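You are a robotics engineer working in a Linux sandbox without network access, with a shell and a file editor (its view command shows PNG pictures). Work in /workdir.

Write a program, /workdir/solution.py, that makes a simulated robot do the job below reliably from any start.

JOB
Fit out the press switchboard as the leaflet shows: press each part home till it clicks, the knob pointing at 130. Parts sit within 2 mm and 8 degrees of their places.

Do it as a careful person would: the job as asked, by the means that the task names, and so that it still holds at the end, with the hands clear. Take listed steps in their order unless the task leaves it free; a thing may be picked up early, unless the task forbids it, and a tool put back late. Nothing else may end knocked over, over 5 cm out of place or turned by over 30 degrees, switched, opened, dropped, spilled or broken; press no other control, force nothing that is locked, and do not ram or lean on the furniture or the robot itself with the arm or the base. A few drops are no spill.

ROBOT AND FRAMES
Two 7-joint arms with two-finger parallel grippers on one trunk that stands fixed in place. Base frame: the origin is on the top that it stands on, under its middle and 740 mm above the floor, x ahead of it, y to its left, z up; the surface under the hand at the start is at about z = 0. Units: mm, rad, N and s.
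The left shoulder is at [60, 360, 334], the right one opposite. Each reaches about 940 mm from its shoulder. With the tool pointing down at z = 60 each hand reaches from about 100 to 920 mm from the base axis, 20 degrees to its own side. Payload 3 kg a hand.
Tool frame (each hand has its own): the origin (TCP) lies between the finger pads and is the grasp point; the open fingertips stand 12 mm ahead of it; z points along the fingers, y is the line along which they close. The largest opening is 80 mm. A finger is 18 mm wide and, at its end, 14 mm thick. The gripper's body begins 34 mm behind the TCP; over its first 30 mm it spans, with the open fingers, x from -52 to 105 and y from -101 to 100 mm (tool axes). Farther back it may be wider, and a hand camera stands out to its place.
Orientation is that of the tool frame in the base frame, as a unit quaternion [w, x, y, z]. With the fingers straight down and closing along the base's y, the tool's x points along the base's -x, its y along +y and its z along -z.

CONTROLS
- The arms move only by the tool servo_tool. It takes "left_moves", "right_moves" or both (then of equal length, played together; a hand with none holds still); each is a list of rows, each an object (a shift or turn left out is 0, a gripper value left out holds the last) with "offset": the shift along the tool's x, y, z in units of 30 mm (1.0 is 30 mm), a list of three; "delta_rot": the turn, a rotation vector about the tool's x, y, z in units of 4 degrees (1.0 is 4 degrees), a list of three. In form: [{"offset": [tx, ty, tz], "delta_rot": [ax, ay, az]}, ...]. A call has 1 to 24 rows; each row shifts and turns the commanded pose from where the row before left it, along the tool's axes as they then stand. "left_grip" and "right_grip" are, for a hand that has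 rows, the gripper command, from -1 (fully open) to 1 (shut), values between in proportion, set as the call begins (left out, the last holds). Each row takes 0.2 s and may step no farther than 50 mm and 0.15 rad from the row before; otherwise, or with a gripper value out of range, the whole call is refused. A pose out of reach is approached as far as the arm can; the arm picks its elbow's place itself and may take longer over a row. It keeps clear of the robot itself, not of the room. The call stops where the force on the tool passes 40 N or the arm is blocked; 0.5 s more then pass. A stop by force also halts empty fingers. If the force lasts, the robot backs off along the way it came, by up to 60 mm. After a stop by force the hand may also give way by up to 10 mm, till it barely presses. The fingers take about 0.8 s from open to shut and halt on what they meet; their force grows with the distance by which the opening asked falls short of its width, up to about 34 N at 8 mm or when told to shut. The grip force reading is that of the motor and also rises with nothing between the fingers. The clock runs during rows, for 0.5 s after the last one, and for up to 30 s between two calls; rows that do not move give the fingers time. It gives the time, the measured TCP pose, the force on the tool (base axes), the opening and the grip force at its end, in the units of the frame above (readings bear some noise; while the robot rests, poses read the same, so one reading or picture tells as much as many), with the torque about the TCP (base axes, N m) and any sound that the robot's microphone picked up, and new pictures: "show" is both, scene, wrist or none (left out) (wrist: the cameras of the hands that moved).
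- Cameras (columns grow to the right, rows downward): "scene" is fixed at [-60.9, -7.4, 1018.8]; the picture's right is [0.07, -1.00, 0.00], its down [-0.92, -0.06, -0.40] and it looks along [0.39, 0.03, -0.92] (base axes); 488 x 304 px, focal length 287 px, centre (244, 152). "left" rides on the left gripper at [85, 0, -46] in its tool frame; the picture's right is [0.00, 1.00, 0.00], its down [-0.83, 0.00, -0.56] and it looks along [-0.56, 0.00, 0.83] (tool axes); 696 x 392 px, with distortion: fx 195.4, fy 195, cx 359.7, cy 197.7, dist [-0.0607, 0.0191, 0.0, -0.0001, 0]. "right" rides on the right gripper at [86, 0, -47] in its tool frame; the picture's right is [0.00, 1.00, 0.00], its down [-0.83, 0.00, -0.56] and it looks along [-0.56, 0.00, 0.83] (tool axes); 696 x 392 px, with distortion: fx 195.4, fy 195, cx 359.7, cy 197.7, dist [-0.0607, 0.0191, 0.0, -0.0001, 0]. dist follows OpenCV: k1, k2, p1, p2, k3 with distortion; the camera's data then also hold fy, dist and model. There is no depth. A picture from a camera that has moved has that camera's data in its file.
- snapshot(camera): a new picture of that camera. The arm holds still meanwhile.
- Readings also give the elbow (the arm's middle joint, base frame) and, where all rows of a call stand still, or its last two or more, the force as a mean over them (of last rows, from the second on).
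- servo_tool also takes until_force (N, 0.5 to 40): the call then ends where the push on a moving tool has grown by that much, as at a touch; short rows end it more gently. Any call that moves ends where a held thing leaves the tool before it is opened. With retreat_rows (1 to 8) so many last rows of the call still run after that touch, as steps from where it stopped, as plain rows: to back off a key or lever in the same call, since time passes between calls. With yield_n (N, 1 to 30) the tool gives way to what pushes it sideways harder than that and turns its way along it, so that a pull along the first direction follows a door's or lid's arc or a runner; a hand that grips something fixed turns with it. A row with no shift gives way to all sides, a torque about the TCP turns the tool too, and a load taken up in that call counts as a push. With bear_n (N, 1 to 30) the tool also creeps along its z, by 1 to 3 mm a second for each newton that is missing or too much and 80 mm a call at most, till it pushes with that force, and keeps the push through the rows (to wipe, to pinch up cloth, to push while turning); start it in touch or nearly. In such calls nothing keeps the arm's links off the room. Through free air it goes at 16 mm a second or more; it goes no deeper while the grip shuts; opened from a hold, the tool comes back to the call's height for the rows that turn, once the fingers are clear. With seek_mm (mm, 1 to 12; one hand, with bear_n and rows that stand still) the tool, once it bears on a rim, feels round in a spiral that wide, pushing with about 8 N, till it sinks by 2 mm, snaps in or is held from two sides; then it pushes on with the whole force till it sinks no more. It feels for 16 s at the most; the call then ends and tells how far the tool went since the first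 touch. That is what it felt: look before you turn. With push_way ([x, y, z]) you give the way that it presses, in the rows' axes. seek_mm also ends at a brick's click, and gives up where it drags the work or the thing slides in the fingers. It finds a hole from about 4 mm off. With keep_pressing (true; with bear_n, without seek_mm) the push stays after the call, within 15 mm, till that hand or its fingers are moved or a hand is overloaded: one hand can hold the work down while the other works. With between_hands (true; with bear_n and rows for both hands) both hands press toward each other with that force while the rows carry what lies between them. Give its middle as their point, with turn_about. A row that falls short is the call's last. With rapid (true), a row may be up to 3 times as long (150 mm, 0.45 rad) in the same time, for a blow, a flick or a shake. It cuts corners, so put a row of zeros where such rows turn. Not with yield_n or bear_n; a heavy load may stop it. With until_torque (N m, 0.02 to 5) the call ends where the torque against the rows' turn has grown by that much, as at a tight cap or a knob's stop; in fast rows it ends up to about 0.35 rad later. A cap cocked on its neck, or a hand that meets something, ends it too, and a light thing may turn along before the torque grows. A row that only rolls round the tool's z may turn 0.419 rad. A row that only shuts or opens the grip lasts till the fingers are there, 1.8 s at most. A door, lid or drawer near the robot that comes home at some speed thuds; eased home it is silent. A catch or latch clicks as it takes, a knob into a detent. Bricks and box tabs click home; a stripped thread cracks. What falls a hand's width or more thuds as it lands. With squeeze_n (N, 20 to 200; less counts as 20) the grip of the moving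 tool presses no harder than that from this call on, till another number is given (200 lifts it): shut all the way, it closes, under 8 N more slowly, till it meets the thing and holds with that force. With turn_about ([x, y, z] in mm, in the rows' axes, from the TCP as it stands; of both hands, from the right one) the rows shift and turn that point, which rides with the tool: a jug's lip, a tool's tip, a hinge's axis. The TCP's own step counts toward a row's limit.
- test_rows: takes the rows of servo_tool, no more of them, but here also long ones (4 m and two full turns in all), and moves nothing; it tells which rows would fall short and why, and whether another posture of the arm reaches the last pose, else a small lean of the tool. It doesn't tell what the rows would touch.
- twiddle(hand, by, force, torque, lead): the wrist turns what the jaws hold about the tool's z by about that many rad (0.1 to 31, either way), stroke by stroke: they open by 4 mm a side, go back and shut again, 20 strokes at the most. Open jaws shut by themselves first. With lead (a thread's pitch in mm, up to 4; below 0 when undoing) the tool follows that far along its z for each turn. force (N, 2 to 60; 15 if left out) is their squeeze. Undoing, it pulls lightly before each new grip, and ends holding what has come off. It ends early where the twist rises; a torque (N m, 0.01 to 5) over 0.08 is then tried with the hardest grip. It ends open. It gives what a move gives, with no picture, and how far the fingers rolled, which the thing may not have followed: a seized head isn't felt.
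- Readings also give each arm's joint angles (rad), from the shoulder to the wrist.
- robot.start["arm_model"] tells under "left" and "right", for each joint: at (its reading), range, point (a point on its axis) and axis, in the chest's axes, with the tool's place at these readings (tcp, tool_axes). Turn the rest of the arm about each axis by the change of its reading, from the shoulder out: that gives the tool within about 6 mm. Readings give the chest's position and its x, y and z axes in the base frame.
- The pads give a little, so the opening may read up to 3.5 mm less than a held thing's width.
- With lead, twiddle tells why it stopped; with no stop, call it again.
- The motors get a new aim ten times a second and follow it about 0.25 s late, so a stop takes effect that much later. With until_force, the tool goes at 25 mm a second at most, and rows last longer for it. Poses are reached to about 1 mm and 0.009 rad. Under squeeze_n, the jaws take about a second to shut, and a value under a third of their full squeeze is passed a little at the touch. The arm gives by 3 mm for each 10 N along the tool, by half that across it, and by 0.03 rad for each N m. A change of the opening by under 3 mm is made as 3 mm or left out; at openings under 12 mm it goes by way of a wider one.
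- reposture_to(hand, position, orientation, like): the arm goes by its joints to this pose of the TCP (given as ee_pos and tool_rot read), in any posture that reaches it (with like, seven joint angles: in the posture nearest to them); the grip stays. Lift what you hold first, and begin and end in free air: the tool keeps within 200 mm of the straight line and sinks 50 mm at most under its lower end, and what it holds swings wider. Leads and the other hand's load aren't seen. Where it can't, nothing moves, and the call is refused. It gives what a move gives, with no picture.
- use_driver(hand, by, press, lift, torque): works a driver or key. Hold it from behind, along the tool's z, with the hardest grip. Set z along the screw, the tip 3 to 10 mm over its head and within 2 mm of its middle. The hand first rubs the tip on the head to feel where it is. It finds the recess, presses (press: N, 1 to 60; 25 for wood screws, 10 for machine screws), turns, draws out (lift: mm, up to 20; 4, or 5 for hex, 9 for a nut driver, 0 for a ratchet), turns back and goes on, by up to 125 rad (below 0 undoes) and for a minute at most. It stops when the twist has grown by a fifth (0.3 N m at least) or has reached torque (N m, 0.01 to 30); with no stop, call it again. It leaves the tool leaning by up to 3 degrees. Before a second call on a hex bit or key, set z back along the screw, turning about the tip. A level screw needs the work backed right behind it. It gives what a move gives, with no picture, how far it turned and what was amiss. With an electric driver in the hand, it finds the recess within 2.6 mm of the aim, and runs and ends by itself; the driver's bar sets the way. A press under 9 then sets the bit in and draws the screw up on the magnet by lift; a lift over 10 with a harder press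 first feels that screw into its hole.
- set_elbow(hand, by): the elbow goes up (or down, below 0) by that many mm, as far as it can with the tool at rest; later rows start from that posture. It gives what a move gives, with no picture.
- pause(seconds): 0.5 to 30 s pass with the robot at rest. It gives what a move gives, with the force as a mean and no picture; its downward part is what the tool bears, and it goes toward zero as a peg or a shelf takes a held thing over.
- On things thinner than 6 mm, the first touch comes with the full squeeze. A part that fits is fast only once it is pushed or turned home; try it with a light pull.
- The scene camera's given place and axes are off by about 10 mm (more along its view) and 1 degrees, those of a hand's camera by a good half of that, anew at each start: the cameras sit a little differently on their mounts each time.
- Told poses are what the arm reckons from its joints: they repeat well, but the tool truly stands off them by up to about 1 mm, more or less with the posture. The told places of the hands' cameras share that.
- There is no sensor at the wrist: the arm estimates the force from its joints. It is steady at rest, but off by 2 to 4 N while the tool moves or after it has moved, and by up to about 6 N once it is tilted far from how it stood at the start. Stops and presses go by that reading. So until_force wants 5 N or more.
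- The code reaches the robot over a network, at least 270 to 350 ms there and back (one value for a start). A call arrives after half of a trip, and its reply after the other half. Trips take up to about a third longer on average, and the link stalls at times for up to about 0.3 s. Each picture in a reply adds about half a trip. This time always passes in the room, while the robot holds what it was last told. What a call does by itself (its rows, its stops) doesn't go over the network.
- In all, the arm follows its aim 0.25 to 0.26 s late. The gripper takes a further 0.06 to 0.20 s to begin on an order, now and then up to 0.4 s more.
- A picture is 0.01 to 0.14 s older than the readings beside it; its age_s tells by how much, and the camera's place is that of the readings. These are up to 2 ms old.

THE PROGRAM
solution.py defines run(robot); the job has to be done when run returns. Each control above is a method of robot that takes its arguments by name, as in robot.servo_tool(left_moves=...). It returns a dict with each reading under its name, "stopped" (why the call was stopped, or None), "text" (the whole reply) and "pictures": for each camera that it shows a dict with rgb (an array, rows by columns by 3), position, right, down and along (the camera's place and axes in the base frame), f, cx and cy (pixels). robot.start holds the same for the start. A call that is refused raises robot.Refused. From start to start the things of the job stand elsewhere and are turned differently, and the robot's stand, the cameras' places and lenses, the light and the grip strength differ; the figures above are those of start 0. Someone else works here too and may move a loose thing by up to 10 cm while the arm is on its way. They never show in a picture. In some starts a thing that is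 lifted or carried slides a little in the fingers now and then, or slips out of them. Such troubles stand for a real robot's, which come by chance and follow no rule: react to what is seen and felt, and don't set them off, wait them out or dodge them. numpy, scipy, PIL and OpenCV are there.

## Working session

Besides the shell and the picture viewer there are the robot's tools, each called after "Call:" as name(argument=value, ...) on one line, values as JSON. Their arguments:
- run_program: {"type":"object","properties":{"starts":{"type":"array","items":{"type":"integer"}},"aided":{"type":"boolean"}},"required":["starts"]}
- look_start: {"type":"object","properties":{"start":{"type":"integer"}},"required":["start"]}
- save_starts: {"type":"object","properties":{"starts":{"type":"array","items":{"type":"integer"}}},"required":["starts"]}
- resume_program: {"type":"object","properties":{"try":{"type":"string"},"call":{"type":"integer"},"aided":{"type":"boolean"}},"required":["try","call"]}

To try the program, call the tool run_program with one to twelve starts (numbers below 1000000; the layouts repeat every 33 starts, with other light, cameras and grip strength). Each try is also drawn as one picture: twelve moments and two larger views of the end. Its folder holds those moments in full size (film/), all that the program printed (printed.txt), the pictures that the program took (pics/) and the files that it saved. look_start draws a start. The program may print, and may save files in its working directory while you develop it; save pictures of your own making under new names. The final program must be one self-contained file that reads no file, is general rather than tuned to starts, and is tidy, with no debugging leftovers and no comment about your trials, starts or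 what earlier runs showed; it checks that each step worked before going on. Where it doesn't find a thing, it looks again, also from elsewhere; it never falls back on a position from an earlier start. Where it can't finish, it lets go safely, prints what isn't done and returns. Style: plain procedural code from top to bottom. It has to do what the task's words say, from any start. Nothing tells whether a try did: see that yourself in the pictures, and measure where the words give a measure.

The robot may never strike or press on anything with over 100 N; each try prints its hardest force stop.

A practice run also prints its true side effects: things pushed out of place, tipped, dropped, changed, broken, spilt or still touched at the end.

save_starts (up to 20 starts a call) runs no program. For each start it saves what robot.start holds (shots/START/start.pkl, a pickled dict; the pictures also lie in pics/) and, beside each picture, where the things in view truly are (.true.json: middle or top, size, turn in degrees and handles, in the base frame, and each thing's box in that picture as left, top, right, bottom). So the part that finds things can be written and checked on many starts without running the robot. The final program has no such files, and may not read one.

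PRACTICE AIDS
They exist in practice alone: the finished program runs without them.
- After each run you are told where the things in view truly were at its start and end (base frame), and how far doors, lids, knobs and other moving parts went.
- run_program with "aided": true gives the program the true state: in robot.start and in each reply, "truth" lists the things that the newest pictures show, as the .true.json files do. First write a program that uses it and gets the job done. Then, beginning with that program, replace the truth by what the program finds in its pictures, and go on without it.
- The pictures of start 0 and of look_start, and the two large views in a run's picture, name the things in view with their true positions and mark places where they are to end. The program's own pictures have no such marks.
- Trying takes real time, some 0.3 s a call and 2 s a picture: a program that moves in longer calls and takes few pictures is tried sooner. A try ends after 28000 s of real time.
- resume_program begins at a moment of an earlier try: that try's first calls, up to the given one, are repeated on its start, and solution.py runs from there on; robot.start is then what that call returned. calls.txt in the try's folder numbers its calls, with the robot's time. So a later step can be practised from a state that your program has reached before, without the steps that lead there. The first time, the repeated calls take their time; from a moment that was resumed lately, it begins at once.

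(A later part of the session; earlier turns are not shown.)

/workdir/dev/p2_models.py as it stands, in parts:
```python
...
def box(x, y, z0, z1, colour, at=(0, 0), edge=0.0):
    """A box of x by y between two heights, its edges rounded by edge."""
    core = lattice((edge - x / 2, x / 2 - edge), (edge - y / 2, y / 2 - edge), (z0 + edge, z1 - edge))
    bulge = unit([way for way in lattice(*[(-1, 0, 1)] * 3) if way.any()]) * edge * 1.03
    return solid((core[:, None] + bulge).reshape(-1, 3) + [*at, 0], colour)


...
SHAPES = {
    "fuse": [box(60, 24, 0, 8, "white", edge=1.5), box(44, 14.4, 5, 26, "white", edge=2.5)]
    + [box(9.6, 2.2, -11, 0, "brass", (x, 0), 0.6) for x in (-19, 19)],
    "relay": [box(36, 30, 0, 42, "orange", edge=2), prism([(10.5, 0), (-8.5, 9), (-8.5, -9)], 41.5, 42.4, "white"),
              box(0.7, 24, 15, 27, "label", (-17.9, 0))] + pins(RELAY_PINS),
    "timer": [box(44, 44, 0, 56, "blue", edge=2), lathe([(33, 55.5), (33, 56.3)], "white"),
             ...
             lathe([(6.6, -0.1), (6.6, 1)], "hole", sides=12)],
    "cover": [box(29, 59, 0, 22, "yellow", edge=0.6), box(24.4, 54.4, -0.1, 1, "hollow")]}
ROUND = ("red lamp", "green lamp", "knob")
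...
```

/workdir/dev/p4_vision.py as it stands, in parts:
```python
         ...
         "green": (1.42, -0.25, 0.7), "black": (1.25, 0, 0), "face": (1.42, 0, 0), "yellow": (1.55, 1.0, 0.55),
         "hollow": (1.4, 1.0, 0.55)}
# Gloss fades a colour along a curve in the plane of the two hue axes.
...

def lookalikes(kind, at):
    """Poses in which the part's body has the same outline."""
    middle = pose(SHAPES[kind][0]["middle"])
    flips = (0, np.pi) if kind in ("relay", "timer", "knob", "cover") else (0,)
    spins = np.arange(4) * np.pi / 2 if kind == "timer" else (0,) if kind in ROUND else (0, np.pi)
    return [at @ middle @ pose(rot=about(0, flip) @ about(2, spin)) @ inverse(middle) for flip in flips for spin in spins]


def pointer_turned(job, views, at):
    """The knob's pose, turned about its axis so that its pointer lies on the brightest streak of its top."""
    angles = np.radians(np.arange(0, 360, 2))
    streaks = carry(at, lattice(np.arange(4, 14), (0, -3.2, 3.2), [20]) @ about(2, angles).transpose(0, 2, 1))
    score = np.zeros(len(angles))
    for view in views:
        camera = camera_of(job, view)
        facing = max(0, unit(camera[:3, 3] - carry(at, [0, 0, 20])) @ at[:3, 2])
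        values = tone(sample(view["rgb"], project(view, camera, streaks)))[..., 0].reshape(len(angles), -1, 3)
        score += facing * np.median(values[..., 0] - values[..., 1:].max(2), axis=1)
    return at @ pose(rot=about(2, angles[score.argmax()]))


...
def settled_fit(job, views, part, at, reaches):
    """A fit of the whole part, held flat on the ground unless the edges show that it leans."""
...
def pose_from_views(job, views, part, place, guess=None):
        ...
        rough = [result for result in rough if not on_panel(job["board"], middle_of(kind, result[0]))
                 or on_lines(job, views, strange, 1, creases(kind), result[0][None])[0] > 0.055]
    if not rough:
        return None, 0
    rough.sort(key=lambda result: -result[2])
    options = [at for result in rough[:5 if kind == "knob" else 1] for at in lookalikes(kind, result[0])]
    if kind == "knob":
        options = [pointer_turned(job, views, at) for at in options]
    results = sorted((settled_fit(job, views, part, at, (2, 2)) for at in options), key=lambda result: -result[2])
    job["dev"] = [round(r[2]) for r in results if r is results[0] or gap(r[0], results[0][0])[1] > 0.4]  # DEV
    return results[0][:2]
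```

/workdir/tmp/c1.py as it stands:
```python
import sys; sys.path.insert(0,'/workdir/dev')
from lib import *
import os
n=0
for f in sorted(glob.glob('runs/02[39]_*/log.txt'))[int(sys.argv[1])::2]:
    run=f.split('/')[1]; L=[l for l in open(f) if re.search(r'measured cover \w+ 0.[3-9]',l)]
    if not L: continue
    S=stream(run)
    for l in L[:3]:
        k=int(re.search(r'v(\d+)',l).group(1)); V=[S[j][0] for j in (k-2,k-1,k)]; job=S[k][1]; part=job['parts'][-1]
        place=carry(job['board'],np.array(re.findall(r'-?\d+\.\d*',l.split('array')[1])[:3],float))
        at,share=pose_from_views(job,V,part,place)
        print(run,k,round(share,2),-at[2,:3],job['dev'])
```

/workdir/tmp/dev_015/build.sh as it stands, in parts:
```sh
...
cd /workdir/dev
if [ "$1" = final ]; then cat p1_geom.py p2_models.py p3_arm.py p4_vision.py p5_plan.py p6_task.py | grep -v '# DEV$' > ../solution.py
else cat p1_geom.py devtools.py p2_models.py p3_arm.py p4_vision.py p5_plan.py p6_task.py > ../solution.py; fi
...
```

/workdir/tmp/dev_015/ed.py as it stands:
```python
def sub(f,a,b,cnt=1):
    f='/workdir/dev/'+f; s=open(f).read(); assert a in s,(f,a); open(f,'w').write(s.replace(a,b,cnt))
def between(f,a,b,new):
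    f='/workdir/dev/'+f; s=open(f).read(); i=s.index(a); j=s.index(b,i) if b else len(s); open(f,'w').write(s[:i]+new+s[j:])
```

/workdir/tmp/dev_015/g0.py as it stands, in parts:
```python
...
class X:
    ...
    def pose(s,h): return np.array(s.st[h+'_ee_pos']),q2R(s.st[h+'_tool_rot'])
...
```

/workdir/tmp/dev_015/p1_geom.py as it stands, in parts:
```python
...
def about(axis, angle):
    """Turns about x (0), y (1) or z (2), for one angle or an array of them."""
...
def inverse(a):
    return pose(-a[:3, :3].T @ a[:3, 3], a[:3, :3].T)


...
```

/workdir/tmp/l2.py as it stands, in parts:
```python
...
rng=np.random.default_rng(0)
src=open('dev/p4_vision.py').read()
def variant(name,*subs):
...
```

View /workdir/tmp/a.png

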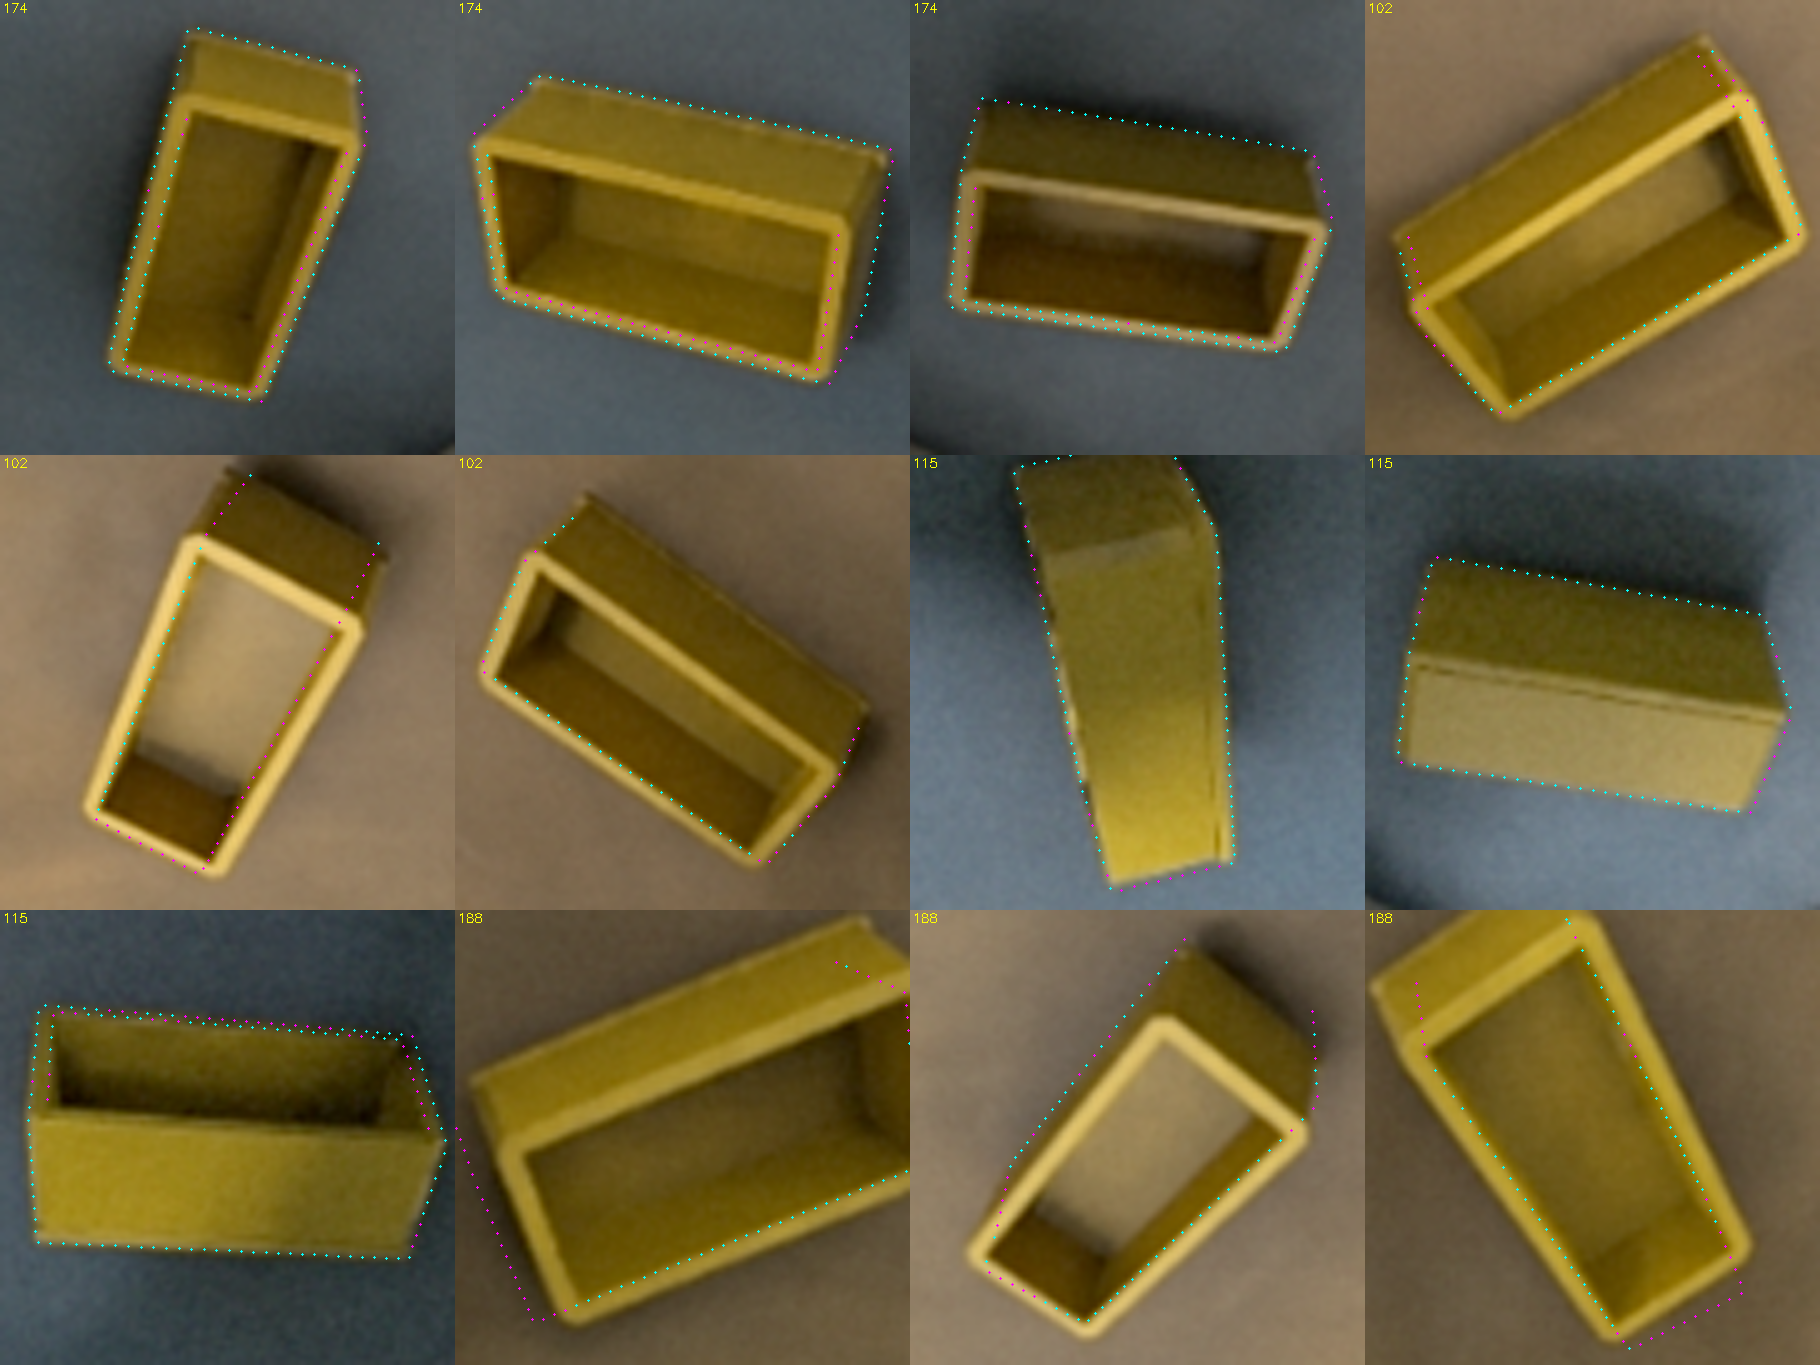

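```bash
cd /workdir/dev; cat > /tmp/e1.py <<'E'
from ed import *
sub('p2_models.py','box(24.4, 54.4, -0.1, 1, "hollow")','box(23, 53, -0.1, 0, "hollow")')
sub('p4_vision.py','"hollow": (1.4, 1.0, 0.55)','"hollow": (1.38, 1.25, 0.65)')
between('p4_vision.py','def lookalikes','def pointer_turned','''def lookalikes(kind, at):
    """Poses in which the part's body has the same outline, or nearly."""
    middle, quarters = pose(SHAPES[kind][0]["middle"]), np.arange(4) * np.pi / 2
    flips = quarters if kind == "cover" else (0, np.pi) if kind in ("relay", "timer", "knob") else (0,)
    spins = quarters if kind == "timer" else (0,) if kind in ROUND else (0, np.pi)
    return [at @ middle @ pose(rot=about(1, flip) @ about(2, spin)) @ inverse(middle) for flip in flips for spin in spins]


''')
sub('p4_vision.py','''    results = sorted((settled_fit(job, views, part, at, (2, 2)) for at in options), key=lambda result: -result[2])''','''    reaches = (5, 3, 2) if kind == "cover" else (2, 2)
    results = sorted((settled_fit(job, views, part, at, reaches) for at in options), key=lambda result: -result[2])''')
E
PYTHONPATH=. python /tmp/e1.py; cd ..; sed -i 's/L\[:3\]/L[:4]/' tmp/c1.py; export OMP_NUM_THREADS=1 OPENBLAS_NUM_THREADS=1; python tmp/c1.py 0 > tmp/o1.txt 2>&1 & python tmp/c1.py 1 > tmp/o2.txt 2>&1; wait; cat tmp/o1.txt tmp/o2.txt | cut -c1-80
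```

```text
023_start0 37 0.43 [-0.  0. -1.] [118, 118, -22, -22, -37, -37, -52, -52]
023_start2 40 0.61 [-0. -0. -1.] [263, 263, 106, 106, 98, 98, 26, 26]
023_start26 37 0.63 [-0. -0. -1.] [269, 269, 118, 118, 109, 109, 19, 19]
023_start31 37 0.53 [-0.  0. -1.] [197, 197, 40, 40, -6, -6, -41, -41]
023_start5 36 0.55 [ 0. -0. -1.] [205, 205, 105, 105, 67, 67, -15, -15]
023_start7 37 0.58 [-0.  0. -1.] [228, 228, 79, 79, 53, 53, 38, 38]
023_start7 139 0.57 [-0.  0. -1.] [212, 212, 96, 96, 51, 51, 15, 15]
029_start1 37 0.5 [-0. -0. -1.] [186, 186, 95, 95, 16, 16, -46, -46]
029_start1 111 0.43 [-0.97  0.25 -0.01] [106, 106, 73, 73, -29, -29, -77, -77]
029_start1 115 0.5 [ 1. -0.  0.] [206, 206, 194, 194, 120, 120, -5, -5]
029_start16 37 0.56 [ 0. -0. -1.] [205, 205, 64, 64, 55, 55, 36, 36]
029_start20 37 0.55 [-0. -0. -1.] [205, 205, 86, 86, 39, 39, 35, 35]
029_start25 37 0.63 [ 0.  0. -1.] [267, 267, 105, 105, 101, 101, -10, -10]
029_start28 37 0.56 [ 0.  0. -1.] [222, 222, 64, 64, 60, 60, 10, 10]
029_start28 188 0.5 [0. 0. 1.] [295, 295, 86, 86, 74, 74, 72, 72]
029_start28 192 0.54 [-0. -0. -1.] [195, 195, 35, 35, 10, 10, -21, -21]
029_start30 37 0.57 [-0.  0. -1.] [210, 210, 85, 85, 72, 72, 0, 0]
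029_start30 102 0.53 [-0. -0.  1.] [300, 300, 129, 129, 97, 97, 51, 51]
029_start30 108 0.67 [ 0. -0.  1.] [441, 441, 154, 154, 83, 83, 74, 74]
029_start30 114 0.68 [ 0. -0.  1.] [477, 477, 127, 127, 116, 116, 105, 105]
023_start1 37 0.58 [-0.  0. -1.] [244, 244, 119, 119, 80, 80, -18, -18]
023_start1 82 0.6 [-0. -0. -1.] [283, 283, 109, 109, 2, 2, -53, -53]
023_start22 37 0.58 [ 0. -0. -1.] [223, 223, 95, 95, 2, 2, -35, -35]
023_start30 37 0.59 [-0.  0. -1.] [218, 218, 83, 83, 82, 82, 18, 18]
023_start4 37 0.55 [-0. -0. -1.] [201, 201, 60, 60, -22, -22, -26, -26]
023_start6 37 0.52 [ 0. -0. -1.] [188, 188, 51, 51, 31, 31, -29, -29]
023_start8 37 0.57 [-0. -0. -1.] [228, 228, 74, 74, 32, 32, -2, -2]
029_start12 38 0.55 [ 0. -0. -1.] [191, 191, 110, 110, 65, 65, 35, 35]
029_start12 131 0.61 [ 0. -0. -1.] [240, 240, 134, 134, 91, 91, 61, 61]
029_start18 37 0.56 [-0. -0. -1.] [203, 203, 70, 70, 63, 63, 2, 2]
029_start18 109 0.58 [-0. -0. -1.] [203, 203, 72, 72, 29, 29, 23, 23]
029_start18 113 0.47 [-0. -0. -1.] [117, 117, 90, 90, 19, 19, 9, 9]
029_start22 37 0.57 [ 0. -0. -1.] [215, 215, 93, 93, 47, 47, -3, -3]
029_start27 37 0.56 [ 0. -0. -1.] [232, 232, 112, 112, 59, 59, -27, -27]
029_start3 37 0.58 [ 0. -0. -1.] [209, 209, 92, 92, 57, 57, -22, -22]
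029_start7 37 0.58 [-0.  0. -1.] [227, 227, 76, 76, 51, 51, 33, 33]
029_start7 70 0.57 [ 0. -0. -1.] [215, 215, 65, 65, 63, 63, 19, 19]
```

```bash
cd /workdir; ls; ls dev tmp; cat dev/build.sh; wc -l dev/p*.py
```

```text
__pycache__
dev
pics
runs
shots
solution.py
start0
tmp
dev:
base0.py
build.sh
collect.py
data.py
devtools.py
ed.py
exp_rep.py
g0.py
lib.py
mont.py
p1_geom.py
p2_models.py
p3_arm.py
p4_vision.py
p5_plan.py
p6_task.py
res.py
show.sh
sum.py
vt.py
x0.py

tmp:
1.txt
2.txt
a.png
a.py
a_fuse.png
a_knob.png
all.txt
b.png
b.py
ba.py
c.png
c.py
c1.py
c2.py
cal.pkl
cal.py
carries.pkl
carve.py
cases.py
clk.py
d.py
d1.py
d2.py
d3.py
d4.py
d5.py
d6.py
d7.py
d8.py
dev_015
drop.py
drop2.py
dropdata.py
drops.pkl
e.py
e1.py
e2.py
f.py
fits.pkl
g.py
go1.py
h.py
he0.pkl
i.py
ih.py
ih2.py
ih3.py
ih4.py
ih5.npy
ih5.py
ih6.py
inhand.pkl
l1.py
l2.py
lp.py
lp2.py
m.png
m1.png
o.png
o.py
o1.txt
o2.txt
p.py
p2.py
p3.py
p4.py
q.py
r.py
r2.py
r3.py
ref.py
sc0.png
sc1.png
sc2.png
t.py
v.py
v2.py
#!/bin/bash
cd /workdir/dev
if [ "$1" = final ]; then cat p1_geom.py p2_models.py p3_arm.py p4_vision.py p5_plan.py p6_task.py | grep -v '# DEV$' > ../solution.py
else cat p1_geom.py devtools.py p2_models.py p3_arm.py p4_vision.py p5_plan.py p6_task.py > ../solution.py; fi
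python -m py_compile ../solution.py && wc -l ../solution.py
   104 dev/p1_geom.py
   164 dev/p2_models.py
   390 dev/p3_arm.py
   530 dev/p4_vision.py
   378 dev/p5_plan.py
   488 dev/p6_task.py
  2054 total
```

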